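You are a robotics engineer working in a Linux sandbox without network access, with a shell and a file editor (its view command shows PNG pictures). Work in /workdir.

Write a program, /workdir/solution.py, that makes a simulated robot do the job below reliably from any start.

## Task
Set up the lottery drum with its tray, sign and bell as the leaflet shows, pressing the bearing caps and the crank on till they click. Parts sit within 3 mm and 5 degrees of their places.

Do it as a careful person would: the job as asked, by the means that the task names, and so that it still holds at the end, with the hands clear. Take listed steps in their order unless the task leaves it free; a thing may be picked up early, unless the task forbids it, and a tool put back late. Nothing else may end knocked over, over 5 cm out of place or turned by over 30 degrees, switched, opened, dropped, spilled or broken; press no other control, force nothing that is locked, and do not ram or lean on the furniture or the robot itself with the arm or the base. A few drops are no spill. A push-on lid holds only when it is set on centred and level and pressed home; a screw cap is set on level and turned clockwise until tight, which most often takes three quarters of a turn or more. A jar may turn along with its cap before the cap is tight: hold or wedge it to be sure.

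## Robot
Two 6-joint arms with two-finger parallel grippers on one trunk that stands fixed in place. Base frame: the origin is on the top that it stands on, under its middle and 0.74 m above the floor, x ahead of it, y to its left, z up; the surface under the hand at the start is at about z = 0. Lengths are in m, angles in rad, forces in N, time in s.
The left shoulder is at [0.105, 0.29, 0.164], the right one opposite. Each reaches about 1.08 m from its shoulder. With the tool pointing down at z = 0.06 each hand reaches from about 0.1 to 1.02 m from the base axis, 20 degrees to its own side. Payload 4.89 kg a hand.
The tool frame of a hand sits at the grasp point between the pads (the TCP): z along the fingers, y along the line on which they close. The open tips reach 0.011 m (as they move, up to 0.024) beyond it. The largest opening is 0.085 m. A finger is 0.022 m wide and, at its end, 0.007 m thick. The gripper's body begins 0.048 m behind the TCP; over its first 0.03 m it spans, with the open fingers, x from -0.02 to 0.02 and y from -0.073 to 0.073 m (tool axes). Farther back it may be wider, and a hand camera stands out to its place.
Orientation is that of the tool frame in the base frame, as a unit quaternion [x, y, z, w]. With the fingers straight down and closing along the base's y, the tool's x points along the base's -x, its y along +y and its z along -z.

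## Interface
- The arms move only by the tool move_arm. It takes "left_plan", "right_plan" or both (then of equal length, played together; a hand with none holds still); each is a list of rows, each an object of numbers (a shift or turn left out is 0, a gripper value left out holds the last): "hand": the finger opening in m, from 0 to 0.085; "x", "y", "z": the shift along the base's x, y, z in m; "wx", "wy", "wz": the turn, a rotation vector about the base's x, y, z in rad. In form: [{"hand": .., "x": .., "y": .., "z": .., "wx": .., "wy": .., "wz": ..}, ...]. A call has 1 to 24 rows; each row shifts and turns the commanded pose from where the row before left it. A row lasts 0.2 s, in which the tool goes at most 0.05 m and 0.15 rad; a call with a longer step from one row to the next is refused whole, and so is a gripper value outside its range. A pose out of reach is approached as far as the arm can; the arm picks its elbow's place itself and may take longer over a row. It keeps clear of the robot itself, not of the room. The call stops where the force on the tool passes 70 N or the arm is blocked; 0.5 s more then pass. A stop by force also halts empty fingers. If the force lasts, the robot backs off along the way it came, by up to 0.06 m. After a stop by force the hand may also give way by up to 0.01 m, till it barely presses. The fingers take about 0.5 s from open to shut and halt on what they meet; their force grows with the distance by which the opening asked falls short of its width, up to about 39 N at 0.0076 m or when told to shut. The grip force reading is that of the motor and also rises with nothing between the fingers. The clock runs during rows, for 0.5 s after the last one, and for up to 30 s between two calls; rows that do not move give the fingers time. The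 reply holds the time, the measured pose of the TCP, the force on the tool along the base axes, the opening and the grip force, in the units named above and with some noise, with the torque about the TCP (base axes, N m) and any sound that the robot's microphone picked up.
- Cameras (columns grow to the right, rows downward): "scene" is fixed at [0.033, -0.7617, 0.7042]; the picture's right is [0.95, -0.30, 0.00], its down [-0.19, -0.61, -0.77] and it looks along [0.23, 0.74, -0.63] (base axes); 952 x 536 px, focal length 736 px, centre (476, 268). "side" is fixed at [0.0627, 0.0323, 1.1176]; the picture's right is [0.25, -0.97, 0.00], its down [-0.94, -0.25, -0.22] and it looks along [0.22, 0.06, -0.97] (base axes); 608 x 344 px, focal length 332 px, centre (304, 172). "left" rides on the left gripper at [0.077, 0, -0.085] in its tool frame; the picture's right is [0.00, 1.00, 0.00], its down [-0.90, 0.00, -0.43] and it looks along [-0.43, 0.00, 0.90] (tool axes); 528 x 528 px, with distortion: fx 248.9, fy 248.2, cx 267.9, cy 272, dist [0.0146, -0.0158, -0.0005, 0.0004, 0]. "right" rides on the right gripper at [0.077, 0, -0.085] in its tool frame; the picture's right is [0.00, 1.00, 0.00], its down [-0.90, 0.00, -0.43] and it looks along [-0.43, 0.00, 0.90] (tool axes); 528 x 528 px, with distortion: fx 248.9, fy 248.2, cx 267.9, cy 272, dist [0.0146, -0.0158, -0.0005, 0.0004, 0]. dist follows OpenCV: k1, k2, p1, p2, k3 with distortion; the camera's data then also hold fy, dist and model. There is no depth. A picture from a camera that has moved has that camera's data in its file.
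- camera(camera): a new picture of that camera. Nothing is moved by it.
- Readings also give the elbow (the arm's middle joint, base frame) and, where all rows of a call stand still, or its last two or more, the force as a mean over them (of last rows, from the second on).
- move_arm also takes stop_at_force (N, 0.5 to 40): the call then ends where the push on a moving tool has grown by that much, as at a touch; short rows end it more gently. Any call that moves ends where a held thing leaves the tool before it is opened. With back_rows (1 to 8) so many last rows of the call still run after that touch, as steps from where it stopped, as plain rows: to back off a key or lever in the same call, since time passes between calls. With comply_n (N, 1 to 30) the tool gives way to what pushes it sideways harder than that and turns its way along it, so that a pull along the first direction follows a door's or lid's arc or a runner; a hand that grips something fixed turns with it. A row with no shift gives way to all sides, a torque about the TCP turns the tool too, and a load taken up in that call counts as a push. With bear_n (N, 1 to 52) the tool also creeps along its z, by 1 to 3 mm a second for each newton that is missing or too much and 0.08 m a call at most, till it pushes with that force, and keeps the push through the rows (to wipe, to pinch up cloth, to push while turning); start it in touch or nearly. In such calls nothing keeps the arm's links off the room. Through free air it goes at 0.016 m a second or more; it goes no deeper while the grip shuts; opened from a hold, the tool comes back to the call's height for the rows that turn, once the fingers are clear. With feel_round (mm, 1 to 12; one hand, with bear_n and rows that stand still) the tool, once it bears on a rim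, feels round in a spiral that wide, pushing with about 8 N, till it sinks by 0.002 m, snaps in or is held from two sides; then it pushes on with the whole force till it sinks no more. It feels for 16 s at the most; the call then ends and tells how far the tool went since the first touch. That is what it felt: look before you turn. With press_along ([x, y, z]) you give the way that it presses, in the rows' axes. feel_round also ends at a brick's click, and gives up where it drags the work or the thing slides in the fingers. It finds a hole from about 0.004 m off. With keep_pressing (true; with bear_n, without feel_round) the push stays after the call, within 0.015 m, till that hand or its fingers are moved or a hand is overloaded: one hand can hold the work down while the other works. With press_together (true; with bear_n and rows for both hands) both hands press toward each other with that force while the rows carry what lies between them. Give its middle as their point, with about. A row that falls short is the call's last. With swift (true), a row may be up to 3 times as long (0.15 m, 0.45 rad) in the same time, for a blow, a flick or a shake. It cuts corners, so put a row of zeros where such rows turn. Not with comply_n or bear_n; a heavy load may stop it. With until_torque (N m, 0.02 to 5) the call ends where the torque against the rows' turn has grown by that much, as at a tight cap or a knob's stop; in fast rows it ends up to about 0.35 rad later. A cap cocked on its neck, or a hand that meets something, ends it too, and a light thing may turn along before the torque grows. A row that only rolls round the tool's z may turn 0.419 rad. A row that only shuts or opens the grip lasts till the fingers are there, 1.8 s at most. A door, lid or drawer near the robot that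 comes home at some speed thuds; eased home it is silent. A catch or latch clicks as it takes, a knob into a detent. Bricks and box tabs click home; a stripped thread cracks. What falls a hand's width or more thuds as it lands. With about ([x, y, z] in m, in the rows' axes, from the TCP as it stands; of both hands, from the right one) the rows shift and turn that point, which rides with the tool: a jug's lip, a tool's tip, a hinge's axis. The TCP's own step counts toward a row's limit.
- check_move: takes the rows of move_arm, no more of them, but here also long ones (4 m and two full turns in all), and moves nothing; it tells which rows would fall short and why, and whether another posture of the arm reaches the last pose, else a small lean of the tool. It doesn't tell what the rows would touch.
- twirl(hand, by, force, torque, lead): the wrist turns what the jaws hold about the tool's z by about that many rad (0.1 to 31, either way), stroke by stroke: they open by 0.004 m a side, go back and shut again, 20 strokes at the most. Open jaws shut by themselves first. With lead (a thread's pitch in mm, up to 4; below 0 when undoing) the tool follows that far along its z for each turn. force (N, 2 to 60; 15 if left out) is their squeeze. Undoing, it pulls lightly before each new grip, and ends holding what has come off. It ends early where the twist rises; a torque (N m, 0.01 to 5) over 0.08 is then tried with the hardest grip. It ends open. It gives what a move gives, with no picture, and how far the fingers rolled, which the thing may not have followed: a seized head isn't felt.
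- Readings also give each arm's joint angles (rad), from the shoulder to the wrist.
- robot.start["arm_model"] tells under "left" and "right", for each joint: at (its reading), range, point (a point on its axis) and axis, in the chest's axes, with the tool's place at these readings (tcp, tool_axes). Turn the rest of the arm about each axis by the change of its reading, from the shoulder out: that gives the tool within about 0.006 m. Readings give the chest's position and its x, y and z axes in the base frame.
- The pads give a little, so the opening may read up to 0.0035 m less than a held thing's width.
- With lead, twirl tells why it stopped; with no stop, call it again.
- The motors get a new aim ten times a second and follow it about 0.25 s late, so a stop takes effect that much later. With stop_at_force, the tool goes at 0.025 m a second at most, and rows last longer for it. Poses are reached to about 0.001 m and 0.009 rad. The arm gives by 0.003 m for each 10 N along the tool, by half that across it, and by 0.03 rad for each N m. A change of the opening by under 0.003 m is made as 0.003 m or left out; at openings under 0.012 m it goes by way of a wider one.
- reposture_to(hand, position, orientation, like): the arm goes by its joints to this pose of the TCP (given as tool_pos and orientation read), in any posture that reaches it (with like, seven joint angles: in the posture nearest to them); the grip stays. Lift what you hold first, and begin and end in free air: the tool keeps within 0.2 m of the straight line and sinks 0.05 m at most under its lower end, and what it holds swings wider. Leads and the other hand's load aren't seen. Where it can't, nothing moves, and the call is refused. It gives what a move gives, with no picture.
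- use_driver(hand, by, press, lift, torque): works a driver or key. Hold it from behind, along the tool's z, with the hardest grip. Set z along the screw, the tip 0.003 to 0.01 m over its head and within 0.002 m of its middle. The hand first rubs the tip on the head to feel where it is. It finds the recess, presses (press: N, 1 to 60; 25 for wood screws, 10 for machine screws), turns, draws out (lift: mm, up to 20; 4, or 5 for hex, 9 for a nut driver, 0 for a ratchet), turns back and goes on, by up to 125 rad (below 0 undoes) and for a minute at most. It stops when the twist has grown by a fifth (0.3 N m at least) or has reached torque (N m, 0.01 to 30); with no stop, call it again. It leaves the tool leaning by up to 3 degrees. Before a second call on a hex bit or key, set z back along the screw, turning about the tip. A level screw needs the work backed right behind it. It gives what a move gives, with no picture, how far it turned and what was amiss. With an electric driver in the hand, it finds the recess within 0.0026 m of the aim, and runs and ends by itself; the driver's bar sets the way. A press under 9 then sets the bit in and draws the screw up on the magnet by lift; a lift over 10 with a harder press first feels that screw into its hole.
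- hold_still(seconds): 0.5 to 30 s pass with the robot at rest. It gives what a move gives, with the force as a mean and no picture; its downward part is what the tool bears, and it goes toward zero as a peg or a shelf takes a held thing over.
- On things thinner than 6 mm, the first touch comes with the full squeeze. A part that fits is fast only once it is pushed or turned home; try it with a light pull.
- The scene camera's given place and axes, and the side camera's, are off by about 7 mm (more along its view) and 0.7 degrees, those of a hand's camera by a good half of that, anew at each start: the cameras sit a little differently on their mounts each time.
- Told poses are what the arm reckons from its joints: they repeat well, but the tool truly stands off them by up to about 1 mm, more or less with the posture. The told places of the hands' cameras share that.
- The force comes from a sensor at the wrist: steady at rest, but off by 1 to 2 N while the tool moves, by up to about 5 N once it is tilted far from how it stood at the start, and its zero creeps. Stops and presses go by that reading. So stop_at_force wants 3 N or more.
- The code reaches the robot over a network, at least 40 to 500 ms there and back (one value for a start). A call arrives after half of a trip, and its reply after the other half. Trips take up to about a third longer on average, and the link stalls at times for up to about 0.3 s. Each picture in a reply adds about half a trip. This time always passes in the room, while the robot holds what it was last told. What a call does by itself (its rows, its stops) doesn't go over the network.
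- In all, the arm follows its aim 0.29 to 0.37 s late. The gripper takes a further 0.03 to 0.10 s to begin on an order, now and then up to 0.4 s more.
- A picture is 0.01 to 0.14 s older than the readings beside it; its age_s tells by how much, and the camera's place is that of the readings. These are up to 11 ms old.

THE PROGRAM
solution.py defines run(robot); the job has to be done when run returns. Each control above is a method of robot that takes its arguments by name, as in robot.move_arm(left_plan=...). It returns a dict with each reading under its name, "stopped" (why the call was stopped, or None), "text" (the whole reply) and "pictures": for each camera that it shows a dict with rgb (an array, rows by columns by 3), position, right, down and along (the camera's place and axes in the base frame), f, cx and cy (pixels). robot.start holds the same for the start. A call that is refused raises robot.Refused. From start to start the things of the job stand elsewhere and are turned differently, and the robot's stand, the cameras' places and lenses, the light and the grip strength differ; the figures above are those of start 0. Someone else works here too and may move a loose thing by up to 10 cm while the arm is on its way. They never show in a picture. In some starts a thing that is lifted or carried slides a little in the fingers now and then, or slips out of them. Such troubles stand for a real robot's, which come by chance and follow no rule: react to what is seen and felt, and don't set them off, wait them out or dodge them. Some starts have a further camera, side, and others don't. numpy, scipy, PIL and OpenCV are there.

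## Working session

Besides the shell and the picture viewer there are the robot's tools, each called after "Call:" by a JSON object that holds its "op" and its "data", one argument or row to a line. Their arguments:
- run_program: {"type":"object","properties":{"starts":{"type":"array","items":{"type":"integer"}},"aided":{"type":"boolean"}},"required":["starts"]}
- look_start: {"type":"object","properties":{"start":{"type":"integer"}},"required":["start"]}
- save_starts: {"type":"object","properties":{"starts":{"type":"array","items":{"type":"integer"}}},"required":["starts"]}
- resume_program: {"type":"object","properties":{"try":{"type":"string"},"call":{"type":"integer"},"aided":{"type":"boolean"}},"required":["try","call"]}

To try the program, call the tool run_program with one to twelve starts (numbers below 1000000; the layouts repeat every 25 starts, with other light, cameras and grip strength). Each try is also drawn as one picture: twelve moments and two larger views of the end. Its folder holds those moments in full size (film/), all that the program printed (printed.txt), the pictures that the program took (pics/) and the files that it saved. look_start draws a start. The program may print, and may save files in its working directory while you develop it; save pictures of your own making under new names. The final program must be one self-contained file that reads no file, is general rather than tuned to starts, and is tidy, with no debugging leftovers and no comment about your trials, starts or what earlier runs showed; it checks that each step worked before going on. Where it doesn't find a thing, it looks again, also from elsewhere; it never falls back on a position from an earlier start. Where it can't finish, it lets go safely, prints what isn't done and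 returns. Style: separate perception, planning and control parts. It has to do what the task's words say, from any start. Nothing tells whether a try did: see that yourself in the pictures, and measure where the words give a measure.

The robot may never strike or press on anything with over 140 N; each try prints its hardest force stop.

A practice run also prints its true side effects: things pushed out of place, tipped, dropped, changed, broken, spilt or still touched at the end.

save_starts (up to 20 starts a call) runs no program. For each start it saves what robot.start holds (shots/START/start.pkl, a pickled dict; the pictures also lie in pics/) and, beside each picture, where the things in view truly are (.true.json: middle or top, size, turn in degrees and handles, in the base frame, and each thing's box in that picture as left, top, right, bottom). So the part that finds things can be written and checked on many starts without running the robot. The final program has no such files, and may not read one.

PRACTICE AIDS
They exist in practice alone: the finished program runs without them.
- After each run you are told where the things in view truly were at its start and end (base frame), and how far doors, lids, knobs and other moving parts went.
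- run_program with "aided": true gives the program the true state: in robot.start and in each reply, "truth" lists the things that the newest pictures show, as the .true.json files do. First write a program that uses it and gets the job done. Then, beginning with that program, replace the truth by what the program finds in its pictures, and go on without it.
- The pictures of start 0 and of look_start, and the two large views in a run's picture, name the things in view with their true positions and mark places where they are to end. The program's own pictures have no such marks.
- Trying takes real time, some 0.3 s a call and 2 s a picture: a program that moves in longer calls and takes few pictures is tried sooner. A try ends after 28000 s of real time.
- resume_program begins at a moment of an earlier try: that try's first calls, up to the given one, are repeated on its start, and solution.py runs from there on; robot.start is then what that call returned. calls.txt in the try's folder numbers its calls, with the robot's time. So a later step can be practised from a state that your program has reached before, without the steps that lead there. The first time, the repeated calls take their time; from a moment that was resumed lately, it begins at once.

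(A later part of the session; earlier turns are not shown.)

```bash
cd /workdir && grep -n "checkpoint before crank" -A200 runs/024_start152/trace.txt | grep -E "truth (drum|crank)|drum roll|roll score|stroke|press_crank|pick crank|slid|home|crept" | cut -c1-170; cat src/b_parts.py
```

```text
129- 308  622s     roll score 0.82 0.4s
130- 308  622s    drum roll 8.6
131- 308  622s    truth drum [  8.6  34.6 117. ] yaw 89.8 tilt 90 [0.038, 0.196]
132- 308  622s    truth crank [257.2 -77.9  11. ] yaw -108.2 tilt 90 [0.0, 0.022]
133- 308  622s    stroke ('right', -54) 0.2s
138- 329  655s     roll score 0.78 0.3s
139- 329  655s    drum roll -45.4
140- 329  655s    truth drum [  8.5  35.1 117. ] yaw -90.3 tilt 90 [0.019, 0.215]
141- 329  655s    truth crank [257.  -77.6  11. ] yaw -108.3 tilt 90 [0.0, 0.022]
142- 329  655s    stroke ('right', -54) 0.1s
147- 347  681s     roll score 0.88 0.3s
148- 347  681s    drum roll -98.9
149- 347  681s    truth drum [  8.4  35.  117. ] yaw -90.3 tilt 90 [0.038, 0.196]
150- 347  681s    truth crank [256.9 -77.8  11. ] yaw -108.3 tilt 90 [0.0, 0.022]
151- 347  681s pick crank right w22/42 slant 9 cost 0.79
154- 365  726s press_crank right [0.34 0.02 0.12] -91deg [0.34 0.14 0.13] 89deg
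155- 373  741s    slid [-0.   0.   5.5] w 21.6 truth-model (array([0.6, 0.5, 3.8]), 90) 0.2s
156- 375  747s    slid [-0.   0.   5.5] w 21.6 truth-model (array([-0. ,  0.5,  4.1]), 90) 0.5s
159- 382  758s     crept -1.3 [16.8  0.2 -0.2] F [-0.1  0.4 -0.5] helper [-0.3 -0.3  0.5] w 21.6
160- 383  759s     crept -1.3 [15.4  0.5 -0.3] F [-0.2  0.6 -0.4] helper [-0.1 -0.4  0.3] w 21.6
161- 384  760s     crept -1.3 [14.3  0.3 -0.5] F [-0.3  0.6 -0.5] helper [-0.2 -0.4  0.3] w 21.6
162- 385  761s     crept -1.3 [13.3  0.6 -0.7] F [-0.   0.6 -0.3] helper [-0.2 -0.4  0.2] w 21.6
163- 386  762s     crept -1.3 [11.7  0.8 -0.7] F [ 0.3  0.3 -0.4] helper [ 0.5 -0.7  0.1] w 21.6
164- 387  763s     crept -1.3 [10.3 -0.  -0.7] F [-0.1  0.6 -0.2] helper [ 0.4 -0.7  0.1] w 21.6
165- 388  764s     crept -1.3 [ 8.9  0.2 -1.1] F [ 0.2  0.5 -0.3] helper [-0.6 -0.6  0.3] w 21.6
166- 389  766s     crept -1.3 [ 8.   0.4 -0.8] F [0.4 0.3 0. ] helper [ 0.1 -0.4  0.3] w 21.6
167- 390  767s     crept -1.3 [ 6.5  0.5 -0.9] F [-0.   0.3 -0.1] helper [-0.  -0.5  0.3] w 21.6
168- 391  768s     crept -1.3 [ 5.4  0.7 -0.7] F [0.1 0.4 0.3] helper [-0.  -0.5  0.3] w 21.6
169- 392  769s     crept -1.3 [ 3.6  1.1 -0.7] F [ 0.1  0.7 -0.3] helper [-0.  -0.5  0.3] w 21.6
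170- 393  770s     crept -1.3 [ 2.4  1.1 -0.7] F [ 0.5  0.1 -0.2] helper [-0.  -0.5  0.3] w 21.6
171- 394  771s     crept -1.3 [ 1.1  1.3 -0.7] F [ 0.5 -0.1  0. ] helper [ 0.1 -0.5  0.3] w 21.6
172- 395  772s     crept -1.3 [ 0.5  1.4 -0.8] F [1.7 0.2 0. ] helper [-0.3 -0.5  0.3] w 21.6
173- 396  773s     crept -1.3 [-0.6  0.9 -0.8] F [4.1 0.3 0.1] helper [-1.2 -0.5  0.3] w 21.6
174- 397  774s     crept -1.3 [-0.5  1.1 -0.8] F [ 7.9 -0.8  0.9] helper [-1.1 -0.6  0.3] w 21.6
175- 398  775s     crept -1.3 [-0.4  1.3 -0.8] F [12.  -1.8  2.1] helper [-0.8 -0.2  0.3] w 21.6
176- 399  776s     crept -1.3 [-0.7  0.6 -0.8] F [14.1 -1.1  1.9] helper [-0.5 -0.2  0.4] w 21.6
177- 400  778s     crept -1.3 [-1.3  0.6 -0.8] F [15.2 -1.   1. ] helper [-0.6 -0.1  0.5] w 21.6
179- 401  779s     crept -1.3 [-2.3  0.1 -0.4] F [18.5 -1.9  1.7] helper [-0.7  0.   0.5] w 21.6
180- 404  783s    home True
186- 415  799s     roll score 0.75 1.0s
187- 415  799s    drum roll -85.2
188- 415  799s    truth drum [  6.8  34.8 117. ] yaw -90.2 tilt 90 [0.035, 0.199]
189- 415  799s    truth crank [ 78.1  11.8 115. ] yaw -90.2 tilt 90 [0.102, 0.129]
190- 415  799s    stroke ('right', 85) 0.1s
195- 436  842s     roll score 0.74 0.9s
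196- 436  842s    drum roll 1.4
197- 436  842s    truth drum [  7.3  34.9 117. ] yaw 89.8 tilt 90 [0.038, 0.196]
198- 436  842s    truth crank [78.3 34.8 94. ] yaw 90.8 tilt 90 [0.06, 0.128]
200- 438  842s   truth crank [78.3 34.8 94. ] yaw 90.8 tilt 90 [0.06, 0.128]
206- 458  880s    slid [-0.  0. -0.] w 6.0 truth-model (array([ 0.4, -0.9,  0.2]), 0) 0.2s
207- 461  888s    slid [-0.  0. -0.] w 6.0 truth-model (array([ 0. , -0.6, -5.7]), 0) 0.3s
224- 510  978s    slid [0. 0. 0.] w 16.0 truth-model (array([ 0.3, -1. ,  3.5]), 1) 0.2s
225- 513  986s    slid [0. 0. 0.] w 16.0 truth-model (array([ 0. , -1.1,  4.4]), 1) 0.4s
247- 538 1028s     roll score 0.72 0.4s
248- 538 1028s    drum roll 1.2
249- 538 1028s    truth drum [  7.9  35.  117. ] yaw 89.7 tilt 90 [0.038, 0.196]
250- 538 1028s    truth crank [78.9 34.9 94. ] yaw 91.7 tilt 90 [0.06, 0.128]

# =============================================================================
# The kit: shapes in millimetres.  The base's x runs along the axle to the crank.
# =============================================================================

BASE_TOP = 22.0
POST_X, AXLE_Y, AXLE_Z = 39.0, 35.0, 117.0
POST_HEIGHT = 116.0
SIGN_AT, TRAY_AT, BELL_AT = (-88.0, 40.0), (0.0, -74.0), (-85.0, -68.0)
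RACK_TOP, RACK_PITCH = 24.0, 55.0
CRANK_THROW = 46.0


def _octagon(apothem, x):
    radius = apothem / np.cos(22.5 * DEG)
    return [(x, radius * np.cos(a), radius * np.sin(a)) for a in (22.5 + 45 * np.arange(8)) * DEG]


def _on_leaflet(corners, colour, proud=0.2):
    """A patch of print, given along and up the leaning sheet."""
    sheet = shift(-96.5 * MM, 0, 2 * MM) @ turn(30 * DEG * Y)
    return Solid(place(sheet, np.array([(x, -u, v) for u, v in corners for x in (-proud, 3.0)]) * MM), colour)


BASE = Shape(
    [box((-125, 125), (-110, 110), (0, BASE_TOP), "brown"),
     turned([(BASE_TOP, 17.5), (29.5, 16), (31, 14)], "black", centre=(*BELL_AT, 0))],
    rectangle(-POST_X, AXLE_Y, 13, 41, BASE_TOP) + rectangle(POST_X, AXLE_Y, 13, 41, BASE_TOP)
    + rectangle(*SIGN_AT, 51, 7, BASE_TOP) + rectangle(*TRAY_AT, 72, 52, BASE_TOP), spacing=4 * MM)
POST = Shape(
    [plate([(-34, 0), (34, 0), (15, 91), (-15, 91)], 12, "wood"),
     plate([(-20, -16), (20, -16), (20, 0), (-20, 0)], 12, "wood")]
    + [plate([(5.5 * s, 91), (15 * s, 91), (15 * s, 114.5), (13.5 * s, POST_HEIGHT), (7.5 * s, POST_HEIGHT),
              (5.5 * s, 113)], 12, "wood") for s in (-1, 1)])
SIGN = Shape(
    [plate([(-25, -14), (25, -14), (25, 81), (20, 86), (-20, 86), (-25, 81)], 6, "card")],
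    [edge for s in (-1, 1) for edge in outline([(-22, 3 * s, 5), (22, 3 * s, 5), (22, 3 * s, 79), (-22, 3 * s, 79)], s * Y)])
RACK = Shape(
    [box((-42.5, 42.5), (-80, 80), (0, RACK_TOP), "rack")],
    rectangle(0, -RACK_PITCH, 42, 14, RACK_TOP) + rectangle(0, 0, 42, 14, RACK_TOP) + rectangle(0, RACK_PITCH, 52, 8, RACK_TOP),
    spacing=4 * MM)
RACK_PLACES = {"post 1": shift(0, -RACK_PITCH * MM, RACK_TOP * MM), "post 2": shift(0, 0, RACK_TOP * MM),
               "sign": shift(0, RACK_PITCH * MM, RACK_TOP * MM)}
FULL_RACK = joined((RACK, np.eye(4)), *zip((POST, POST, SIGN), RACK_PLACES.values()))
TRAY = Shape(
    [Solid(np.array([(i * x, j * y, z) for x, y in ((34.8, 22), (32, 24.8)) for i in (-1, 1) for j in (-1, 1)
                     for z in (0.5, 19.6)]) * MM, "red")], rectangle(0, 0, 64.5, 44.5, 19.6))
DRUM = Shape(
    [Solid(np.array(_octagon(69.3, -27) + _octagon(69.3, 27)) * MM, "wood"),
     Solid(np.array(_octagon(63.5, -27.1) + _octagon(63.5, 27.1)) * MM, "red"),
     box((-18, 18), (-20, 20), (60, 69.5), "gold"),
     turned([(-32, 9), (32, 9)], "gold", axis=0),
     turned([(-48, 5), (64.5, 5), (66, 3.7)], "steel", axis=0)], spacing=3.5 * MM)
CAP = Shape([box((-18.5, 18.5), (-9.5, 9.5), (0, 22), "black")], spacing=2 * MM)
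CRANK = Shape(
    [turned([(0, 11), (24, 11)], "black", axis=0),
     box((18, 24), (-6.5, 6.5), (-CRANK_THROW - 6, 0), "black"),
     turned([(24, 8), (28, 11), (53, 11), (56, 9.3)], "red", axis=0, centre=(0, 0, -CRANK_THROW))], spacing=2 * MM)
BELL = Shape(
    [turned([(0, 24.5), (2, 24), (10, 20)], "gold"),
     turned([(10, 20), (34, 16.8), (39, 13.5), (42, 7)], "gold"),
     turned([(42, 5), (78, 8.3), (88, 8.3), (93, 7), (96, 4.8)], "handle")])
LEAFLET = Shape(
    [_on_leaflet([(-210, 0), (210, 0), (210, 303), (-210, 303)], "white", 0.0),
     _on_leaflet([(-198, 216), (-141, 194), (-106, 221), (-163, 243)], "brown"),
     _on_leaflet([(-146, 35), (-90, 13), (-56, 42), (-112, 50)], "brown"),
     _on_leaflet([(63, 13), (91, 13), (91, 81), (63, 81)], "brown"),
     _on_leaflet([(113, 13), (141, 13), (141, 81), (113, 81)], "brown"),
     _on_leaflet([(29, 226), (56, 214), (72, 233), (42, 243)], "red")], spacing=8 * MM)
# The table to the right of the kit, seen from the leaflet: other work lies there, and the hands keep off it.
NEXT_PLACE = Shape([box((-450, -130), (-900, -385), (0, 32))], spacing=40 * MM)
NEXT_STAND = Shape([box((-110, 100), (-900, -500), (0, 270))], spacing=40 * MM)


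# A grip: the point between the pads, the line on which they close, the width there (mm), how far the
# fingertips may go beyond the point (mm, best first), and what the grip costs compared with the best one.
Grip = namedtuple("Grip", "point axis width depths cost")
# A kind of part: its shape, the turns that leave it looking the same, the poses it can rest in, the grips
# for fitting it, and more grips for picking it up from where it has fallen.
Kind = namedtuple("Kind", "shape twins rests grips spares", defaults=[(), ()])


def _resting(shape, *turns):
    """The poses of a shape lying on z = 0, middle over the origin, after each of some turns."""
    poses = [turn(np.array(vector) * DEG) for vector in turns]
    return [shift(*-place(pose, shape.centre)[:2], -place(pose, shape.corners)[:, 2].min()) @ pose for pose in poses]


def _all_round(point, line, width, depths, count):
    """Grips from all sides on something round that runs along x or z."""
    return [Grip(point, turn(angle * line)[:3, :3] @ Y, width, depths, 0) for angle in np.arange(count) * np.pi / count]


SAME, HALF_TURN = np.eye(4), turn(np.pi * Z)
DRUM_FACES = [turn(k * 45 * DEG * X) for k in range(8)]
SIX_SIDES = ((0, 0, 0), (90, 0, 0), (-90, 0, 0), (0, 90, 0), (0, -90, 0), (180, 0, 0))
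KINDS = {
    "base": Kind(BASE, [SAME], [SAME]),
    "leaflet": Kind(LEAFLET, [SAME], [SAME]),
    "rack": Kind(RACK, [SAME], [SAME]),
    "post": Kind(POST, [SAME, HALF_TURN], _resting(POST, *SIX_SIDES[:3]),
                 [Grip((0, 0, 94), Y, 12, (20,), 0), Grip((0, 0, 100), X, 30, (8, 4, 1), 0.5), Grip((0, 0, 96), X, 30, (-2, -5), 1.25)],
                 [Grip((0, 0, -9), X, 40, (3, 0), 0.8), Grip((0, 0, 0), Y, 12, (8,), 0.3),
                  Grip((0, 0, 35), Y, 12, (0,), 0.3), Grip((0, 0, 108), X, 30, (3, 0), 1.2)]),
    "sign": Kind(SIGN, [SAME, HALF_TURN], _resting(SIGN, *SIX_SIDES[:5]),
                 [Grip((0, 0, 64), Y, 6, (18,), 0)] + [Grip((0, 0, z), X, 50, (-9,), 1.5) for z in (45, 70)],
                 [Grip((0, 0, z), X, 50, (10, 1.5, -1.4, -4.7, -9), 0.5 + abs(z - 50) / 80) for z in (45, 70, 10)]
                 + [Grip((0, 0, 36), Y, 6, (0,), 0.3), Grip((0, 0, 5), Y, 6, (10,), 0.3)]),
    "tray": Kind(TRAY, [SAME, HALF_TURN], _resting(TRAY, *SIX_SIDES),
                 [Grip((0, 0, 13), axis, width, depths, cost + extra) for axis, width, cost in ((Y, 50, 0), (X, 70, 0.4))
                  for depths, extra in (((6,), 0), ((3, 0), 0.8))]),
    "drum": Kind(DRUM, DRUM_FACES, _resting(DRUM, *[(45 * k, 0, 0) for k in range(8)], (0, -71.9, 0), (0, 59.3, 0)),
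                 [Grip((0, 0, 0), X, 54, (-31, -38), 0)],
                 [Grip((0, 0, 0), X, 54, (-45, -52), 0.5)]
                 + [grip._replace(cost=2) for x in (-42, 48) for grip in _all_round((x, 0, 0), X, 10, (7, 1), 4)]),
    "cap": Kind(CAP, [SAME, HALF_TURN], _resting(CAP, *SIX_SIDES),
                [Grip((0, y, 13), X, 37, (7, 3), abs(y) / 20) for y in (0, -4, 4)],
                [Grip((0, 0, 11), axis, width, (6, 2, -1), 0.3) for axis, width in ((X, 37), (Y, 19), (Z, 22))]),
    "crank": Kind(CRANK, [SAME], _resting(CRANK, (-90, 0, 0), (90, 0, 0)),
                  [Grip((41, 0, -CRANK_THROW), Z, 22, (7, 4, 2), 0)],
                  _all_round((41, 0, -CRANK_THROW), X, 22, (7, 2), 4)[:2] + _all_round((9, 0, 0), X, 22, (7, 2), 4)),
    "bell": Kind(BELL, [turn(a * Z) for a in np.arange(4) * 90 * DEG], _resting(BELL, (0, 0, 0), (101.5, 0, 0)),
                 _all_round((0, 0, 78), Z, 16, (16, 6, 0), 6), _all_round((0, 0, 56), Z, 13, (8, 2), 12)),
}


def _points(*ranges):
    return np.array(list(itertools.product(*(np.unique(np.linspace(*ends, 16)) for ends in ranges)))) * MM


# A flat patch on a part: points on it, the way it faces and, where it is printed, their redness and yellowness.
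Patch = namedtuple("Patch", "points normal tones", defaults=[None])


def _sign_print(side):
    """The heading and the three dots on one face of the sign."""
    across, up = np.mgrid[-21:22:2, 6:79:2].reshape(2, -1)
    tones = np.outer((np.abs(across) < 16) & (np.abs(up - 66.5) < 8.5), (0.09, 0.0))
    for height, tone in ((46, (0.06, 0.17)), (31, (0.38, 0.0)), (16, (-0.12, -0.17))):
        tones[np.hypot(across + 13.6, up - height) < 5] = tone
    return Patch(np.c_[-side * across, np.full(len(up), 3 * side), up] * MM, side * Y, tones)


PRINTS = {SIGN: [_sign_print(-1), _sign_print(1)]}
CLOSED_ENDS = {TRAY: Patch(_points((-32, 32), (-22, 22), (0.5, 0.5)), -Z), CAP: Patch(_points((-16, 16), (-7, 7), (22, 22)), Z)}
HATCH, BESIDE_HATCH = _points((-13, 13), (-15, 15), (69.3, 69.3)), _points((-22.5, -22.5), (-22, 22), (69.3, 69.3))


def _seat(x, y, z, quarter_turns=0):
    return shift(x * MM, y * MM, z * MM) @ turn(quarter_turns * 90 * DEG * Z)


# The leaflet's steps in order: each part's place on the base, over what length it slides in, and from which side.
Step = namedtuple("Step", "seat entry side", defaults=[Z])
STEPS = {
    "post 1": Step(_seat(-POST_X, AXLE_Y, BASE_TOP, 1), 16 * MM),
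    "post 2": Step(_seat(POST_X, AXLE_Y, BASE_TOP, 1), 16 * MM),
    "tray": Step(_seat(*TRAY_AT, BASE_TOP - 5), 5 * MM),
    "drum": Step(_seat(0, AXLE_Y, AXLE_Z), 29 * MM),
    "cap 1": Step(_seat(-POST_X, AXLE_Y, 128, 1), 10 * MM),
    "cap 2": Step(_seat(POST_X, AXLE_Y, 128, 1), 10 * MM),
    "crank": Step(_seat(52, AXLE_Y, AXLE_Z), 14 * MM, X),
    "sign": Step(_seat(*SIGN_AT, BASE_TOP), 14 * MM),
    "bell": Step(_seat(*BELL_AT, BASE_TOP), 9 * MM),
}


def kind_of(name):
    return KINDS[name.split()[0]]
```

```bash
cd /workdir && cat src/d_perception.py
```

```text
# =============================================================================
# Perception
# =============================================================================

# Ranges of redness, yellowness and log brightness, all relative to the table's top.  Black mirrors the brown base.
COLOURS = {
    "black": [((-0.18, 0.08), (-0.24, 0.09), (-9.0, -0.58)), ((-0.18, 0.26), (-0.24, 0.11), (-9.0, -2.0))],
    "brown": [((0.09, 0.30), (0.02, 0.24), (-2.1, -0.4))],
    "wood": [((0.035, 0.15), (0.085, 0.33), (-1.35, 0.25))],
    "gold": [((0.03, 0.18), (0.20, 0.50), (-1.6, 0.25))],
    "red": [((0.21, 1.00), (-0.10, 0.14), (-2.0, 0.0))],
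    "rack": [((0.005, 0.135), (0.01, 0.19), (-2.3, -0.7))],
    "card": [((0.02, 0.15), (0.04, 0.33), (-1.2, 0.3)), ((0.002, 0.5), (0.012, 0.07), (-0.9, 0.35))],
    "handle": [((0.05, 0.30), (-0.02, 0.22), (-2.9, -0.8))],
}
SOFTNESS = np.array([0.012, 0.012, 0.12], np.float32)


def _tones(light):
    """Redness, yellowness and log brightness of each pixel, taking the bright grey in the picture as white."""
    samples = light[::4, ::4].reshape(-1, 3) + 1e-4
    logs = np.log(samples)
    casts, cast = logs[:, ::2] - logs[:, 1:2], np.zeros(2)
    bright = logs[:, 1] > np.percentile(logs[:, 1], 55)
    for radius in (0.6, 0.4, 0.2, 0.15):
        offset = np.linalg.norm(casts - cast, axis=1)
        grey = bright & (offset <= max(radius, np.percentile(offset[bright], 3)))
        cast = np.median(casts[grey], axis=0)
    levels = (cv2.GaussianBlur(light, (0, 0), 0.6) / np.median(samples[grey], axis=0)) ** (1 / 2.2) + 0.04
    total = levels.sum(axis=2)
    return np.dstack([(levels[..., 0] - levels[..., 1]) / total, (levels[..., 1] - levels[..., 2]) / total, np.log(total / 3)])


class View:
    """One picture of a hand's camera, with the robot's own parts and the loads that hide things in it."""

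    def __init__(self, picture, tool, mount, bodies, balls, loads=()):
        axes = Rotation.from_matrix(np.c_[picture["right"], picture["down"], picture["along"]]).as_matrix()
        self.told, self.tool, self.mount = frame(axes, picture["position"]), tool, mount
        self.focal = np.array([picture["f"], picture.get("fy", picture["f"])])
        self.middle = np.array([picture["cx"], picture["cy"]])
        self.lens = np.array(picture.get("dist", np.zeros(5)), float)
        self.light = (picture["rgb"].astype(np.float32) / 255) ** 2.2
        self.tones = _tones(self.light)
        self.size = np.array(self.light.shape[1::-1])
        self.bodies, self.balls, self.loads = bodies, balls, loads
        self._maps, self._blocked = {}, None

    @property
    def pose(self):
        return self.told @ self.mount

    @property
    def eye(self):
        return self.pose[:3, 3]

    def project(self, points):
        """Pixels of points; those that the lens does not take in land far outside."""
        local = place(inverse(self.pose), points)
        flat = np.clip(local[..., :2] / np.maximum(local[..., 2:], 1e-4), -1.6, 1.6)
        x, y = flat[..., 0], flat[..., 1]
        k1, k2, p1, p2, _ = self.lens
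        square = np.minimum(x * x + y * y, 2.4)
        bent = flat * (1 + square * (k1 + square * k2))[..., None]
        bent += np.stack([2 * p1 * x * y + p2 * (square + 2 * x * x), p1 * (square + 2 * y * y) + 2 * p2 * x * y], axis=-1)
        return bent * self.focal + self.middle

    def colour(self, name):
        """How well each pixel matches a colour, from 0 to 1."""
        if name not in self._maps:
            inside = [(np.minimum(self.tones - low, high - self.tones) / SOFTNESS).min(axis=2)
                      for low, high in np.array(COLOURS[name], np.float32).transpose(0, 2, 1)]
            self._maps[name] = np.clip(0.5 + 0.35 * np.max(inside, axis=0), 0, 1)
        return self._maps[name]

    def read(self, image, pixels):
        column, row = np.moveaxis(np.clip(np.rint(pixels), 0, self.size - 1).astype(int), -1, 0)
        return image[row, column]

    def framed(self, pixels):
        return np.all((pixels > 4) & (pixels < self.size - 5), axis=-1)

    def behind(self, points, bodies):
        """Which points have one of some things, given as shapes and poses, between them and the camera."""
        hidden = np.zeros(len(points), bool)
        for shape, pose in bodies:
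            into = inverse(pose)
            hidden |= shape.hides(place(into, points), place(into, self.eye))
        return hidden

    def behind_robot(self, points):
        """Which points have a part of the robot between them and the camera."""
        eye, sights, (centres, radii) = self.eye, points - self.eye, self.balls
        shares = np.clip(sights @ (centres - eye).T / (sights ** 2).sum(axis=1)[:, None], 0, 1)
        misses = np.linalg.norm(eye + shares[..., None] * sights[:, None] - centres, axis=2)
        return self.behind(points, self.bodies) | (misses < radii).any(axis=1)

    def open(self, pixels):
        """Which pixels show the room, not the robot."""
        if self._blocked is None:
            grid = np.stack(np.meshgrid(*(np.arange(2, size, 6.0) for size in self.size)), axis=-1)
            rays = np.dstack([(grid - self.middle) / self.focal, np.ones(grid.shape[:2])]) @ self.pose[:3, :3].T
            lengths = np.minimum(1.0, (self.eye[2] - 0.01) / np.maximum(-rays[..., 2:], 1e-6))
            hidden = self.behind_robot((self.eye + rays * lengths).reshape(-1, 3)).reshape(grid.shape[:2])
            blocked = cv2.resize(hidden.astype(np.uint8), tuple(self.size), interpolation=cv2.INTER_NEAREST)
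            near = cv2.dilate(blocked, np.ones((29, 29), np.uint8)) & (self.colour("black") > 0.5)
            _, labels = cv2.connectedComponents(near | blocked)
            self._blocked = cv2.dilate(np.isin(labels, labels[blocked > 0]).astype(np.uint8), np.ones((7, 7), np.uint8)) > 0
        return self.framed(pixels) & ~self.read(self._blocked, pixels)

    def sees(self, points, others, held=False):
        """Which points are in plain sight among some things.  Those of a held part may lie right beside the fingers."""
        pixels = self.project(points)
        if held:
            return self.framed(pixels) & ~self.behind_robot(points)
        seen = self.open(pixels)
        seen[seen] = ~self.behind(points[seen], [*others, *self.loads])
        return seen


def _edges_in(view, shape, pose):
    """The shape's edge points that face the camera: their indices, pixels, outward directions, and which are outline."""
    sights = unit(place(inverse(pose), view.eye) - shape.edge_points)
    front = [(normals * sights).sum(axis=1) > 0.0 for normals in shape.edge_faces]
    rim = front[0] != front[1]
    picked = np.flatnonzero(rim | (front[0] & ~shape.edge_rounded))
    local = shape.edge_points[picked]
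    outward = shape.edge_faces[0][picked] + shape.edge_faces[1][picked]
    pixels, along, out = view.project(place(pose, local + MM * np.array([0 * local, shape.edge_ways[picked], outward])))
    across = unit(along - pixels)[:, ::-1] * (1, -1)
    across *= np.where((across * (out - pixels)).sum(axis=1) < 0, -1, 1)[:, None]
    return picked, pixels, across, rim[picked]


class Edges:
    """The edge points of a shape that a view shows, each with the steps in brightness found across it."""

    def __init__(self, view, shape, pose, others, reach, held=False):
        picked, pixels, across, rim = _edges_in(view, shape, pose)
        points = place(pose, shape.edge_points[picked])
        seen = view.framed(pixels) & ~shape.hides(shape.edge_points[picked], place(inverse(pose), view.eye))
        picked, pixels, across, rim, points = (a[seen] for a in (picked, pixels, across, rim, points))
        side = (across @ view.pose[:3, :2].T) * np.linalg.norm(points - view.eye, axis=1)[:, None] * 2.5 / view.focal[0]
        seen = view.sees(np.vstack([points - side, points + side]), others, held).reshape(2, -1).all(axis=0)
        picked, pixels, across, rim = (a[seen] for a in (picked, pixels, across, rim))

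        offsets = pixels[None] - pixels[:, None]
        apart = np.abs(np.einsum("ijk,ik->ij", offsets, across))
        aside = np.abs(np.einsum("ijk,ik->ij", offsets, across[:, ::-1] * (1, -1)))
        crowded = (apart > 0.7) & (apart < 3.0) & (aside < 4) & (np.abs(across @ across.T) > 0.93)
        kept = rim | ~(crowded & rim).any(axis=1)
        self.view, self.local, self.groups = view, shape.edge_points[picked[kept]], shape.edge_colours[picked[kept]]
        self.pixels, self.across, self.rim = pixels[kept], across[kept], rim[kept]
        self.weights = np.where(self.rim, 1.0, 0.6) * np.where((crowded & kept).any(axis=1)[kept], 0.3, 1.0)
        self.steps, self.strengths = self._scan(reach) if kept.any() else np.zeros((2, 0, 3))

    def _scan(self, reach):
        """The three strongest steps across each edge point: how far out they lie and how strong they are."""
        places = np.arange(-reach - 1.5, reach + 1.6, 0.5)
        lines = self.pixels[:, None] + places[:, None] * self.across[:, None]
        profile = 0
        for aside in (-1.5, -0.5, 0.5, 1.5):
            spots = (lines + aside * (self.across[:, ::-1] * (1, -1))[:, None]).astype(np.float32)
            profile = profile + cv2.remap(self.view.light, spots[..., 0], spots[..., 1], cv2.INTER_CUBIC) / 4
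        slope = np.linalg.norm(profile[:, 4:] - profile[:, :-4], axis=2)
        level = np.linalg.norm(profile[:, 4:] + profile[:, :-4], axis=2)[:, 1:-1] + 0.03
        before, here, after = slope[:, :-2], slope[:, 1:-1], slope[:, 2:]
        strength = np.where((here > before) & (here >= after), here / level, 0.0)
        spot = places[3:-3] + 0.25 * (before - after) / np.minimum(before - 2 * here + after, -1e-9)
        best = np.argsort(-strength, axis=1)[:, :3]
        return np.take_along_axis(spot, best, axis=1), np.take_along_axis(strength, best, axis=1)

    def match(self, pose, spread):
        """For the shape at a pose: how far each point is from its likeliest step, and how well that fits."""
        moved = ((self.view.project(place(pose, self.local)) - self.pixels) * self.across).sum(axis=1)
        misses = self.steps - moved[:, None]
        fits = np.clip((self.strengths - 0.03) / 0.17, 0, 1) / (1 + (misses / spread) ** 2) ** 2
        best, rows = fits.argmax(axis=1), np.arange(len(fits))
        return misses[rows, best], fits[rows, best]

    def slopes(self, pose, axes):
        """How each point moves across its edge with a shift and turn in some axes."""
        points = place(pose, self.local)
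        here = self.view.project(points)
        gradient = np.stack([((self.view.project(points + 1e-5 * way) - here) * self.across).sum(axis=1) / 1e-5
                             for way in axes[:3, :3].T], axis=1)
        return np.c_[gradient, np.cross(place(inverse(axes), points), gradient)]


# How far a pose may be off in a fit: its shift, then its turn.
FIXED = 1e-6
LYING = np.array([15 * MM, 15 * MM, FIXED, FIXED, FIXED, 12 * DEG])
SEATED = np.array([1.5 * MM] * 3 + [1.5 * DEG] * 3)
LEANING = np.array([6 * MM] * 3 + [8 * DEG] * 3)
IN_PADS = np.array([2 * MM, FIXED, 5 * MM, FIXED, 3 * DEG, FIXED])
MOUNT_SPREAD = np.array([4 * MM] * 3 + [0.5 * DEG] * 3)


def fit(shape, pose, views, others=(), spread=LYING, axes=None, reaches=(7, 4, 2.5), held=False, calibrate=False):
    """Moves a shape's pose, within the spread of a shift and turn in some axes, until its edges lie on the pictures'.

    With calibrate, the mount of the views' camera is corrected as well.
    """
    axes = shift(*place(pose, shape.centre)) if axes is None else axes
    count = 12 if calibrate else 6
    prior = np.diag(1 / np.r_[spread, MOUNT_SPREAD][:count] ** 2)
    state, start = np.zeros(count), pose
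    for reach in reaches:
        sets = [edges for view in views for edges in [Edges(view, shape, pose, others, reach, held)] if len(edges.local) > 3]
        for width in np.array([0.6, 0.45, 0.35, 0.3]) * reach:
            matrix, vector = prior.copy(), -prior @ state
            for edges in sets:
                misses, fits = edges.match(pose, width)
                slopes = edges.slopes(pose, axes)
                if calibrate:
                    slopes = np.c_[slopes, -edges.slopes(pose, edges.view.pose)]
                weights = fits * edges.weights * min(1.0, 60 / len(fits)) / (0.5 * width) ** 2
                matrix += slopes.T @ (slopes * weights[:, None])
                vector += slopes.T @ (misses * weights)
            step = np.linalg.solve(matrix, vector)
            state += step
            pose = axes @ twist(state[:6]) @ inverse(axes) @ start
            if calibrate:
                views[0].mount[:] = views[0].mount @ twist(step[6:])
    return pose


def _mean_of_groups(values, groups):
    """A mean in which each group of points counts about the same, and how much there was to go by."""
    parts = [(values[groups == name].mean(), min((groups == name).sum() / 12, 1.0)) for name in set(groups)]
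    weight = sum(share for _, share in parts)
    return sum(value * share for value, share in parts) / max(weight, 1e-9), weight


def _facing(patch, pose, view):
    return patch.normal @ unit(place(inverse(pose), view.eye) - patch.points.mean(axis=0))


def _print_match(shape, pose, view, others):
    """How well a view's colours go with those printed on a shape, from -1 to 1; None where it shows no print."""
    for patch in [patch for patch in PRINTS.get(shape, ()) if _facing(patch, pose, view) > 0.3]:
        points = place(pose, patch.points)
        seen = view.sees(points, others)
        if np.sum(patch.tones[seen] ** 2) > 0.4 * np.sum(patch.tones ** 2):
            found, wanted = view.read(view.tones, view.project(points[seen]))[:, :2], patch.tones[seen]
            return unit((found - found.mean(axis=0)).ravel()) @ unit((wanted - wanted.mean(axis=0)).ravel())
    return None


def likeness(shape, pose, views, others=(), held=False):
    """How well pictures show a shape at a pose, from 0 to 1, and the largest share of it that one of them takes in."""
    scores, weights, largest = [], [], 0.0
    for view in views:
        eye = place(inverse(pose), view.eye)
        facing = (shape.skin_normals * unit(eye - shape.skin)).sum(axis=1) > 0.25
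        facing &= np.isin(shape.skin_colours, list(COLOURS))
        facing[facing] = ~shape.hides(shape.skin[facing] + 0.1 * MM * shape.skin_normals[facing], eye)
        points, names = place(pose, shape.skin[facing]), shape.skin_colours[facing]
        pixels, seen = view.project(points), view.sees(points, others, held)
        edges = Edges(view, shape, pose, others, 2.5, held) if seen.sum() > 4 else None
        if edges is None or len(edges.local) < 5:
            continue
        matches = np.zeros(len(points))
        for name in set(names):
            matches[names == name] = view.read(view.colour(name), pixels[names == name])
        colour, _ = _mean_of_groups(matches[seen], names[seen])
        counted = edges.rim | (edges.groups == "")
< truncated lines 269-361 >
..., Y, -Y)] + [turn(np.pi * Z, pose[:3, 3])]
        return (changes + [turn(angle * DEG * Z, place(pose, shape.centre)) for angle in (-9, 9)]) @ pose

    judge = functools.partial(_scored, shape, views=views, others=others)
    return _climb(judge, judge(pose), around)


def _refined(shape, guesses, views, others, count):
    """Fits the most promising of some guessed poses.  Gives them best first, each with its likeness."""
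    guesses, tried, found = sorted(guesses, key=first, reverse=True), [], []

    def beside(one, other):
        return np.linalg.norm(place(one, shape.centre) - place(other, shape.centre)) < shape.radius

    for contrast, pose in guesses:
        if contrast < max(0.12, 0.4 * guesses[0][0]) or len(tried) >= count:
            break
        close = [old for old in tried if beside(old, pose)]
        if len(close) < max(4, count // 3) and not any(gap(old, pose)[1] < 25 * DEG for old in close):
            tried.append(pose)
            found.append(_scored(shape, pose, views, others))
    found.sort(key=first, reverse=True)
    for index, (score, pose) in enumerate(found):
        if index == 0 or (score > 0.6 * found[0][0] and sum(beside(pose, other) for _, other in found[:index]) < 2):
            found[index] = max(found[index], polish(shape, pose, views, others), key=first)
    return sorted(found, key=first, reverse=True)


def headings(rests, twins, step=15 * DEG):
    """The poses that look different among some rests, each turned about the vertical step by step."""
    poses, covered = [], np.zeros((0, 9))
    for rest, angle in itertools.product(rests, np.arange(0, 2 * np.pi - step / 2, step)):
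        pose = turn(angle * Z) @ rest
        if not np.any(covered @ pose[:3, :3].ravel() > 1 + 2 * np.cos(0.8 * step)):
            poses.append(pose)
            covered = np.vstack([covered] + [(pose @ twin)[:3, :3].ravel() for twin in twins])
    return poses


def search(shape, rests, views, area, others=(), floor=lambda points: 0 * points[..., 0], seeds=8):
    """Likely poses of a shape that lies in an area in one of some rests, best first, each with its likeness."""
    step, middle = max(6 * MM, shape.radius / 6), place(rests[0], shape.centre)
    grid = grid_of(area, step)
    grid[..., 2] = floor(grid)
    shifts = max(3 * MM, shape.radius / 9) * np.array([(i, j, 0) for i in range(-4, 5) for j in range(-4, 5)])
    guesses = []
    for seed in _colourful(shape, middle[2], views, grid, step, others, seeds):
        near = best_views(views, shape, seed + middle, 3)
        for rest in rests if near else []:
            contrasts = _contrasts(shape, shift(*seed) @ rest, near, shifts)
            guesses.append((contrasts.max(), shift(*seed + shifts[contrasts.argmax()]) @ rest))
    return _refined(shape, guesses, views, others, seeds + 2 + min(len(rests) // 8, 8))


def _evidence(view, colours, others):
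    """For each of some colours, how much each pixel speaks for or against it; those of known look-alikes say nothing."""
    mask = view.open(np.dstack(np.meshgrid(*map(np.arange, view.size)))).astype(np.uint8)
    for corners in [place(pose, solid.corners) for shape, pose in others for solid in shape.solids
                    if solid.colour in colours | {"wood", "card"}]:
        cv2.fillConvexPoly(mask, cv2.convexHull(np.rint(view.project(corners)).astype(np.int32)), 0)
    return {name: (view.colour(name) - 0.35) * cv2.erode(mask, np.ones((3, 3))) for name in colours}


def search_tumbled(shape, views, point, others):
    """Likely poses of a shape that lies any way round near a point, each with its likeness.

    A shrinking flock of poses is jostled to where it covers most of the shape's colours, and then fitted to the edges.
    """
    random, picked = np.random.default_rng(0), np.flatnonzero(np.isin(shape.skin_colours, list(COLOURS)))
    picked, middle = picked[::max(1, len(picked) // 200)], shape.centroid
    names = shape.skin_colours[picked]
    maps = [_evidence(view, set(names), others) for view in views]

    def cover(rotations, centres):
        points = (shape.skin[picked] - middle) @ rotations.transpose(0, 2, 1) + centres[:, None]
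        normals, total = shape.skin_normals[picked] @ rotations.transpose(0, 2, 1), 0.0
        for view, evidence in zip(views, maps):
            pixels, facing = view.project(points), np.maximum((normals * unit(view.eye - points)).sum(axis=2), 0)
            for name, image in evidence.items():
                total = total + (view.read(image, pixels[:, names == name]) * facing[:, names == name]).sum(axis=1)
        return total / len(picked) + 10 * np.minimum(points[..., 2].min(axis=1), 0)

    cloud = point + random.uniform(-1, 1, (40000, 3)) * (shape.radius + 0.025)
    cloud = cloud[cloud[:, 2] > 0]
    filled = sum(view.read(np.max(list(evidence.values()), axis=0), view.project(cloud)) for view, evidence in zip(views, maps))
    centres = cloud[np.argsort(-filled)[:400]]
    rotations, centres = Rotation.random(400, random_state=0).as_matrix(), 0.3 * centres + 0.7 * np.median(centres, axis=0)
    scores = cover(rotations, centres)
    for count, step in zip(np.geomspace(400, 16, 40).astype(int), np.geomspace(0.25, 0.02, 40)):
        kept = []
        for k in np.argsort(-scores):
            if len(kept) < count and not np.any((rotations[kept] * rotations[k]).sum(axis=(1, 2)) > 1 + 2 * np.cos(15 * DEG)):
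                kept.append(k)
        parents, jolts = np.resize(kept, 800), random.normal(size=(2, 800, 3)) * step * random.uniform(size=(2, 800, 1))
        jolts[:, :len(kept)] = 0
        rotations, centres = Rotation.from_rotvec(jolts[0]).as_matrix() @ rotations[parents], centres[parents] + jolts[1] * shape.radius
        scores = cover(rotations, centres)
        best = [max(np.flatnonzero(parents == k), key=scores.__getitem__) for k in kept]
        rotations, centres, scores = rotations[best], centres[best], scores[best]

    judge = functools.partial(judged, shape, views=views, others=others, spread=LEANING, reaches=(5, 4, 2.5))
    found = sorted((judge(frame(*guess) @ shift(*-middle)) for guess in zip(rotations, centres)), key=first)
    changes = [turn(half * np.pi * Y, middle) @ turn(k * 45 * DEG * X, middle) for half in (0, 1) for k in range(8)]
    for way in (X, -X, Y, -Y, Z, -Z):
        changes += [shift(*0.12 * shape.radius * way), turn(12 * DEG * way, middle)]
    found += [_climb(judge, entry, lambda pose: pose @ changes) for entry in found[-2:]]
    return [(score, pose) for score, pose in found if place(pose, shape.corners)[:, 2].min() > -5 * MM]


def credit(shape, pose, views, others):
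    """How far the likeness of a pose is to be believed, from 0 to 1.

    It is less where little of the shape or none of its print is in sight, and where it floats or lies within other things.
    """
    points, core = place(pose, shape.probes), place(pose, (shape.probes + shape.centroid) / 2)
    views = best_views(views, shape, place(pose, shape.centre), 4)
    unread = shape in PRINTS and not any(_print_match(shape, pose, view, others) for view in views)
    return (np.interp(likeness(shape, pose, views, others)[1], (0.0, 0.6), (0.3, 1.0))
            * np.interp(min(room_among(points, others).min(), points[:, 2].min()), (5 * MM, 10 * MM), (1.0, 0.8))
            * np.interp(np.mean(room_among(core, others) < 0), (0.0, 0.2), (1.0, 0.4))
            * (0.6 if unread else 1.0))


def hollowness(patch, pose, views, others):
    """How uneven and dark a patch looks, in each of the views that shows it squarely and whole."""
    found, points = [], place(pose, patch.points)
    for view in views:
        if _facing(patch, pose, view) > 0.55 and view.sees(points, others).mean() > 0.95:
            pixels = view.project(points)
            levels = view.read(cv2.GaussianBlur(view.tones[..., 2], (0, 0), 0.8), pixels)
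            slope = np.c_[pixels, np.ones(len(pixels))]
            uneven = np.std(levels - slope @ np.linalg.lstsq(slope, levels, rcond=None)[0])
            found.append(uneven + 0.2 * max(-2.3 - np.median(levels), 0))
    return found


def search_leaflet(views):
    """The likeliest pose of the leaflet, which stands beyond the kit and faces the robot, with its likeness."""
    middle = shift(0.6, 0.05)
    shifts, guesses = grid_of(Area(np.eye(4), (0.14, 0.36)), 8 * MM).reshape(-1, 3), []
    for angle in np.arange(-20, 21, 4) * DEG:
        contrasts = _contrasts(LEAFLET, middle @ turn(angle * Z), views, shifts)
        guesses.append((contrasts.max(), shift(*shifts[contrasts.argmax()]) @ middle @ turn(angle * Z)))
    return (_refined(LEAFLET, guesses, views, (), 1) or [(0.0, None)])[0]


def walls_around(leaflet, views):
    """The planes of the wall behind the leaflet and of the one at the table's left edge, where a dark gap shows it."""
    along, out = np.arange(-0.55, 0.05, 0.015), np.arange(0.45, 0.9, 0.003)
    best, left = 0.1, leaflet @ shift(y=0.52)
    for angle in np.arange(-2, 2.1, 0.5) * DEG:
        axes = leaflet @ turn(angle * Z)
        points = place(axes, along[:, None, None] * X + out[:, None] * Y)
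        total, count = 0.0, 0.0
        for view in views:
            pixels = view.project(points)
            level, seen = view.read(view.tones[..., 2], pixels), view.open(pixels)
            seen = seen[:, :-4] & seen[:, 4:]
            total = total + (np.clip(level[:, :-4] - level[:, 4:], -0.1, 0.4) * seen).sum(axis=0)
            count = count + seen.sum(axis=0)
        steps = total / np.maximum(count, len(along) / 2)
        if steps.max() > best:
            best, left = steps.max(), axes @ shift(y=out[steps.argmax() + 2])
    return [-inverse(leaflet @ shift(x=0.09))[0], -inverse(left)[1]]


def search_roll(shape, pose, views, others, span):
    """Turns a shape about its own x axis, by at most a span, to where the pictures show it best."""
    spread = np.array([0.7 * MM, 0.5 * MM, 0.3 * MM, 8 * DEG, 0.2 * DEG, 0.3 * DEG])
    found = []
    for angle in np.linspace(-span, span, 1 + 2 * int(span / (9 * DEG))):
        rolled = fit(shape, pose @ turn(angle * X), views, others, spread, axes=pose)
        found.append((likeness(shape, rolled, views, others)[0], rolled))
    return max(found, key=first)


def hatch_contrasts(pose, views):
    """For each face of the drum's rim: how much yellower than its borders its middle is seen to be."""
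    contrasts = np.zeros(len(DRUM_FACES))
    for (index, face), view in itertools.product(enumerate(pose @ DRUM_FACES), views):
        patches = [view.project(place(face, points)) for points in (HATCH, BESIDE_HATCH, BESIDE_HATCH * (-1, 1, 1))]
        if unit(place(inverse(face), view.eye) - HATCH.mean(axis=0))[2] > 0.3 and view.open(np.vstack(patches)).all():
            middle, *borders = (np.median(view.read(view.tones[..., 1], pixels)) for pixels in patches)
            contrasts[index] = max(contrasts[index], middle - max(borders))
    return contrasts


def between_pads(shape, pose, view):
    """How well a view shows a shape at about a pose between the fingers of its own hand."""
    return likeness(shape, fit(shape, pose, [view], spread=IN_PADS, axes=view.tool, held=True), [view], held=True)[0]


def slid_in_hand(shape, gripped, views):
    """A held shape's pose in the tool's frame, given where it was gripped and that it may since have slid down."""
    down, slides = unit(-views[-1].tool[2, :3] * (1, 0, 1)), np.arange(-3, 22, 0.5) * MM
    scores = np.zeros(len(slides))
    for view, (index, slide) in itertools.product(views, enumerate(slides)):
        pose = view.tool @ shift(*slide * down) @ gripped
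        edges = Edges(view, shape, pose, (), 4.0, held=True)
        if len(edges.local) > 2:
            pixels_per_mm = edges.slopes(pose, view.tool)[:, :3] @ down * MM
            weights = np.minimum(pixels_per_mm ** 2, 1.0) * np.where(edges.rim, 1.0, 0.2)
            scores[index] += edges.match(pose, 2.5)[1] @ weights / (weights.sum() + 2)
    slide = slides[scores.argmax()]
    return shift(*slide * down) @ gripped if slide > 2.4 * MM else gripped


class Scene:
    """Where the things stand.  A part that sits on another moves with it."""

    def __init__(self):
        self.poses, self.holders, self.walls = {}, {}, []
        self.doubtful = set()

    def add(self, name, pose, holder=None):
        self.poses[name], self.holders[name] = pose, holder

    def remove(self, name):
        del self.poses[name], self.holders[name]

    def group(self, name):
        return [name] + [part for other, holder in self.holders.items() if holder == name for part in self.group(other)]

    def move(self, name, pose):
        change = pose @ inverse(self.poses[name])
        for other in self.group(name):
            self.poses[other] = change @ self.poses[other]

    def whole(self, name):
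        """The shape of a thing together with all that sits on it."""
        group, into = self.group(name), inverse(self.poses[name])
        return joined(*[(kind_of(part).shape, into @ self.poses[part]) for part in group]) if group[1:] else kind_of(name).shape

    def floor(self, points):
        """The height of what lies under some points: the table, the base or the rack."""
        height = 0 * points[..., 0]
        for name in {"base", "rack"} & set(self.poses):
            size = KINDS[name].shape.solids[0].corners.max(axis=0)
            height[np.all(np.abs(place(inverse(self.poses[name]), points)[..., :2]) < size[:2], axis=-1)] = size[2]
        return height

    def bodies(self, *left_out):
        return [(kind_of(name).shape, pose) for name, pose in self.poses.items() if name not in left_out]

    def seat(self, name):
        return self.poses["base"] @ STEPS[name].seat

    def sits(self, name, pose):
        """Whether a part at a pose is down in its seat."""
        relative, axis = inverse(self.seat(name)) @ pose, 0 if name in ("drum", "crank") else 2
        return np.linalg.norm(relative[:3, 3]) < 3.5 * MM and relative[axis, axis] > np.cos(4.2 * DEG)

    def niches(self, name):
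        """The free places in the rack and on the base into which a part may have fallen."""
        alike = [other for other in STEPS if kind_of(other) is kind_of(name)]
        poses = [self.seat(other) for other in alike] + [self.poses["rack"] @ RACK_PLACES[other] for other in alike if other in RACK_PLACES]
        return [pose for pose in poses if all(gap(pose, self.poses[other])[0] > 0.01 for other in set(alike) & set(self.poses) - {name})]

    def centre(self, name):
        """Puts a part that has been seen in its seat exactly there; drum and crank keep their turn about the axle."""
        self.move(name, self.seat(name) @ turn((name in ("drum", "crank")) * self.roll_of(name) * X))

    def roll_of(self, name):
        """How far the drum or the crank is turned about the axle from where the leaflet shows it."""
        relative = inverse(self.seat(name)) @ self.poses[name]
        return np.arctan2(relative[2, 1], relative[1, 1])
```

```bash
cd /workdir && for d in runs/02[0-4]_start*; do f=$d/trace.txt; [ -f $f ] || continue; a=$(grep -A2 "press_crank" $f | grep slid | tail -1 | sed 's/.*slid//; s/array//' | cut -c1-70); b=$(grep "truth drum" $f | tail -1 | sed 's/.*tilt 90//'); c=$(grep "truth crank" $f | tail -1 | sed 's/.*crank//; s/yaw.*//'); r=$(grep "drum roll" $f | tail -1 | sed 's/.*roll//'); echo $(basename $d) "$a | $b $c roll $r"; done
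```

```text
022_start100  [-0.  0. -0.] w 21.9 truth-model (([-0.7,  0.1,  0.1]), 90) 0.5s |  [0.046, 0.188]  [78.7 32.5 94. ]  roll  1.6
022_start101  [0. 0. 0.] w 21.6 truth-model (([-0.2, -0.8, -0.2]), 90) 0.5s |  [0.047, 0.187]  [80.  39.2 94. ]  roll  -0.4
022_start102  [0. 0. 0.] w 22.1 truth-model (([ 0.4, -0.4, -0.1]), 90) 0.5s |  [0.038, 0.196]  [81.2 35.3 94. ]  roll  -1.4
022_start103  [0. 0. 0.] w 22.0 truth-model (([0.3, 0.1, 0.5]), 91) 0.5s |  [0.046, 0.188]  [79.5 36.2 94. ]  roll  -0.9
022_start104  [0. 0. 0.] w 21.8 truth-model (([-0.1, -0.3,  1.6]), 90) 0.5s |  [0.046, 0.188]  [81.  32.8 94. ]  roll  1.1
022_start105  [0. 0. 0.] w 22.0 truth-model (([-0.4, -0.4, -0.6]), 90) 0.5s |  [0.046, 0.188]  [80.8 33.3 94. ]  roll  1.8
022_start106  [0. 0. 0.] w 22.0 truth-model (([-1. , -0.8,  1.1]), 91) 0.5s |  [0.047, 0.187]  [79.3 39.4 94. ]  roll  -0.5
022_start107  [0. 0. 0.] w 21.9 truth-model (([ 0.7, -0.8, -0.2]), 90) 0.5s |  [0.039, 0.195]  [81.2 33.2 94. ]  roll  0.6
022_start108  [0. 0. 0.] w 22.0 truth-model (([-0.4,  0.1,  0.2]), 90) 0.5s |  [0.045, 0.189]  [81.7 38.3 94. ]  roll  -2.1
022_start109  [0. 0. 0.] w 21.9 truth-model (([ 0.1,  1. , -0.1]), 90) 0.5s |  [0.045, 0.189]  [79.7 37.6 94. ]  roll  -2.5
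022_start110  |  [0.048, 0.186]  [ -29.3 -250.7   11. ]  roll  -89.7
022_start111  [0. 0. 0.] w 22.0 truth-model (([-1.1,  0.7, -0.2]), 90) 0.5s |  [0.038, 0.196]  [80.3 33.7 94. ]  roll  0.1
023_start125  [-0.  0.  0.] w 21.6 truth-model (([-0.1, -0.6, -1. ]), 90) 0.4s |  [0.047, 0.187]  [79.7 32.4 94. ]  roll  0.4
023_start126  [0. 0. 0.] w 21.7 truth-model (([-0. , -0.8, -1. ]), 90) 0.5s |  [0.038, 0.196]  [78.5 36.8 94. ]  roll  8.8
023_start127  [0. 0. 0.] w 22.1 truth-model (([0.1, 0.2, 0.5]), 90) 0.5s |  [0.047, 0.187]  [80.7 35.3 94. ]  roll  0.3
023_start128  [0. 0. 0.] w 22.1 truth-model (([-0.9,  0.2,  0.6]), 90) 0.6s |  [0.047, 0.187]  [78.9 35.3 94. ]  roll  0.3
023_start129  [-0.  0.  0.] w 22.0 truth-model (([0.1, 0. , 0.1]), 90) 0.5s |  [0.045, 0.189]  [80.9 34.8 94. ]  roll  2.6
023_start130  [0. 0. 0.] w 21.9 truth-model (([-0.3,  0.3, -0.4]), 91) 0.4s |  [0.047, 0.187]  [81.5 35.1 94. ]  roll  0.5
023_start131  |  [0.038, 0.196]  roll 
023_start132  [-0.  0. -0.] w 21.5 truth-model (([-0.3,  0.3, -2.3]), 93) 0.4s |  [0.041, 0.193]  [79.5 37.9 94. ]  roll  6.1
023_start133  [0. 0. 0.] w 22.1 truth-model (([-1.4,  0.2,  1.2]), 91) 0.4s |  [0.046, 0.188]  [80.4 35.3 94. ]  roll  -1.3
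023_start134  |  [0.047, 0.187]  roll 
023_start135  [0. 0. 0.] w 22.1 truth-model (([1.5, 0.3, 0.3]), 90) 0.5s |  [0.047, 0.187]  [80.7 35.4 94. ]  roll  -0.4
023_start136  [-0.  0.  4.] w 21.6 truth-model (([-0.3,  0.5,  1.9]), 90) 0.5s |  [0.038, 0.196]  [79.6 37.2 94. ]  roll  1.4
024_start150  [0. 0. 0.] w 21.6 truth-model (([-0.1, -0.4, -0.6]), 91) 0.5s |  [0.046, 0.188]  [80.6 33.  94. ]  roll  1.3
024_start151  [ 0.  0. -0.] w 21.9 truth-model (([ 0.5,  0.4, -0.7]), 90) 0.5s |  [0.046, 0.188]  [79.9 35.8 94. ]  roll  -0.8
024_start152  [-0.   0.   5.5] w 21.6 truth-model (([-0. ,  0.5,  4.1]), 90) 0.5s |  [0.038, 0.196]  [78.9 34.9 94. ]  roll  1.2
024_start153  [0. 0. 0.] w 22.1 truth-model (([0.3, 0.1, 0.7]), 91) 0.5s |  [0.047, 0.187]  [80.5 34.3 94. ]  roll  0.6
024_start154  [0. 0. 0.] w 21.9 truth-model (([-0.6, -1.4,  0.7]), 90) 0.5s |  [0.046, 0.188]  [79.2 35.9 94. ]  roll  -1.0
024_start155  [0. 0. 0.] w 22.0 truth-model (([ 0.6,  0. , -1.7]), 93) 0.4s |  [0.047, 0.187]  [79.7 37.6 94. ]  roll  1.9
024_start156  [0. 0. 0.] w 22.1 truth-model (([-1.2, -0.1, -0.7]), 90) 0.5s |  [0.047, 0.187]  [80.  35.9 94. ]  roll  -0.1
024_start157  [0. 0. 0.] w 22.0 truth-model (([-0.4, -0.3, -0.9]), 91) 0.5s |  [0.045, 0.189]  [79.9 33.3 94. ]  roll  2.6
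024_start158  [0. 0. 0.] w 21.8 truth-model (([1. , 0.9, 0.8]), 90) 0.4s |  [0.047, 0.187]  [81.1 34.1 94. ]  roll  1.0
024_start159  [-0.  0. -0.] w 21.9 truth-model (([0.8, 0.9, 0.7]), 90) 0.5s |  [0.047, 0.188]  [79.7 34.7 94. ]  roll  0.8
024_start160  [0. 0. 0.] w 21.8 truth-model (([0.7, 0.7, 0.2]), 91) 0.4s |  [0.047, 0.187]  [80.3 35.4 94. ]  roll  -0.1
024_start161  [0. 0. 0.] w 21.9 truth-model (([-0.3,  0.1,  0.1]), 90) 0.5s |  [0.047, 0.187]  [79.7 33.6 94. ]  roll  -0.4
```

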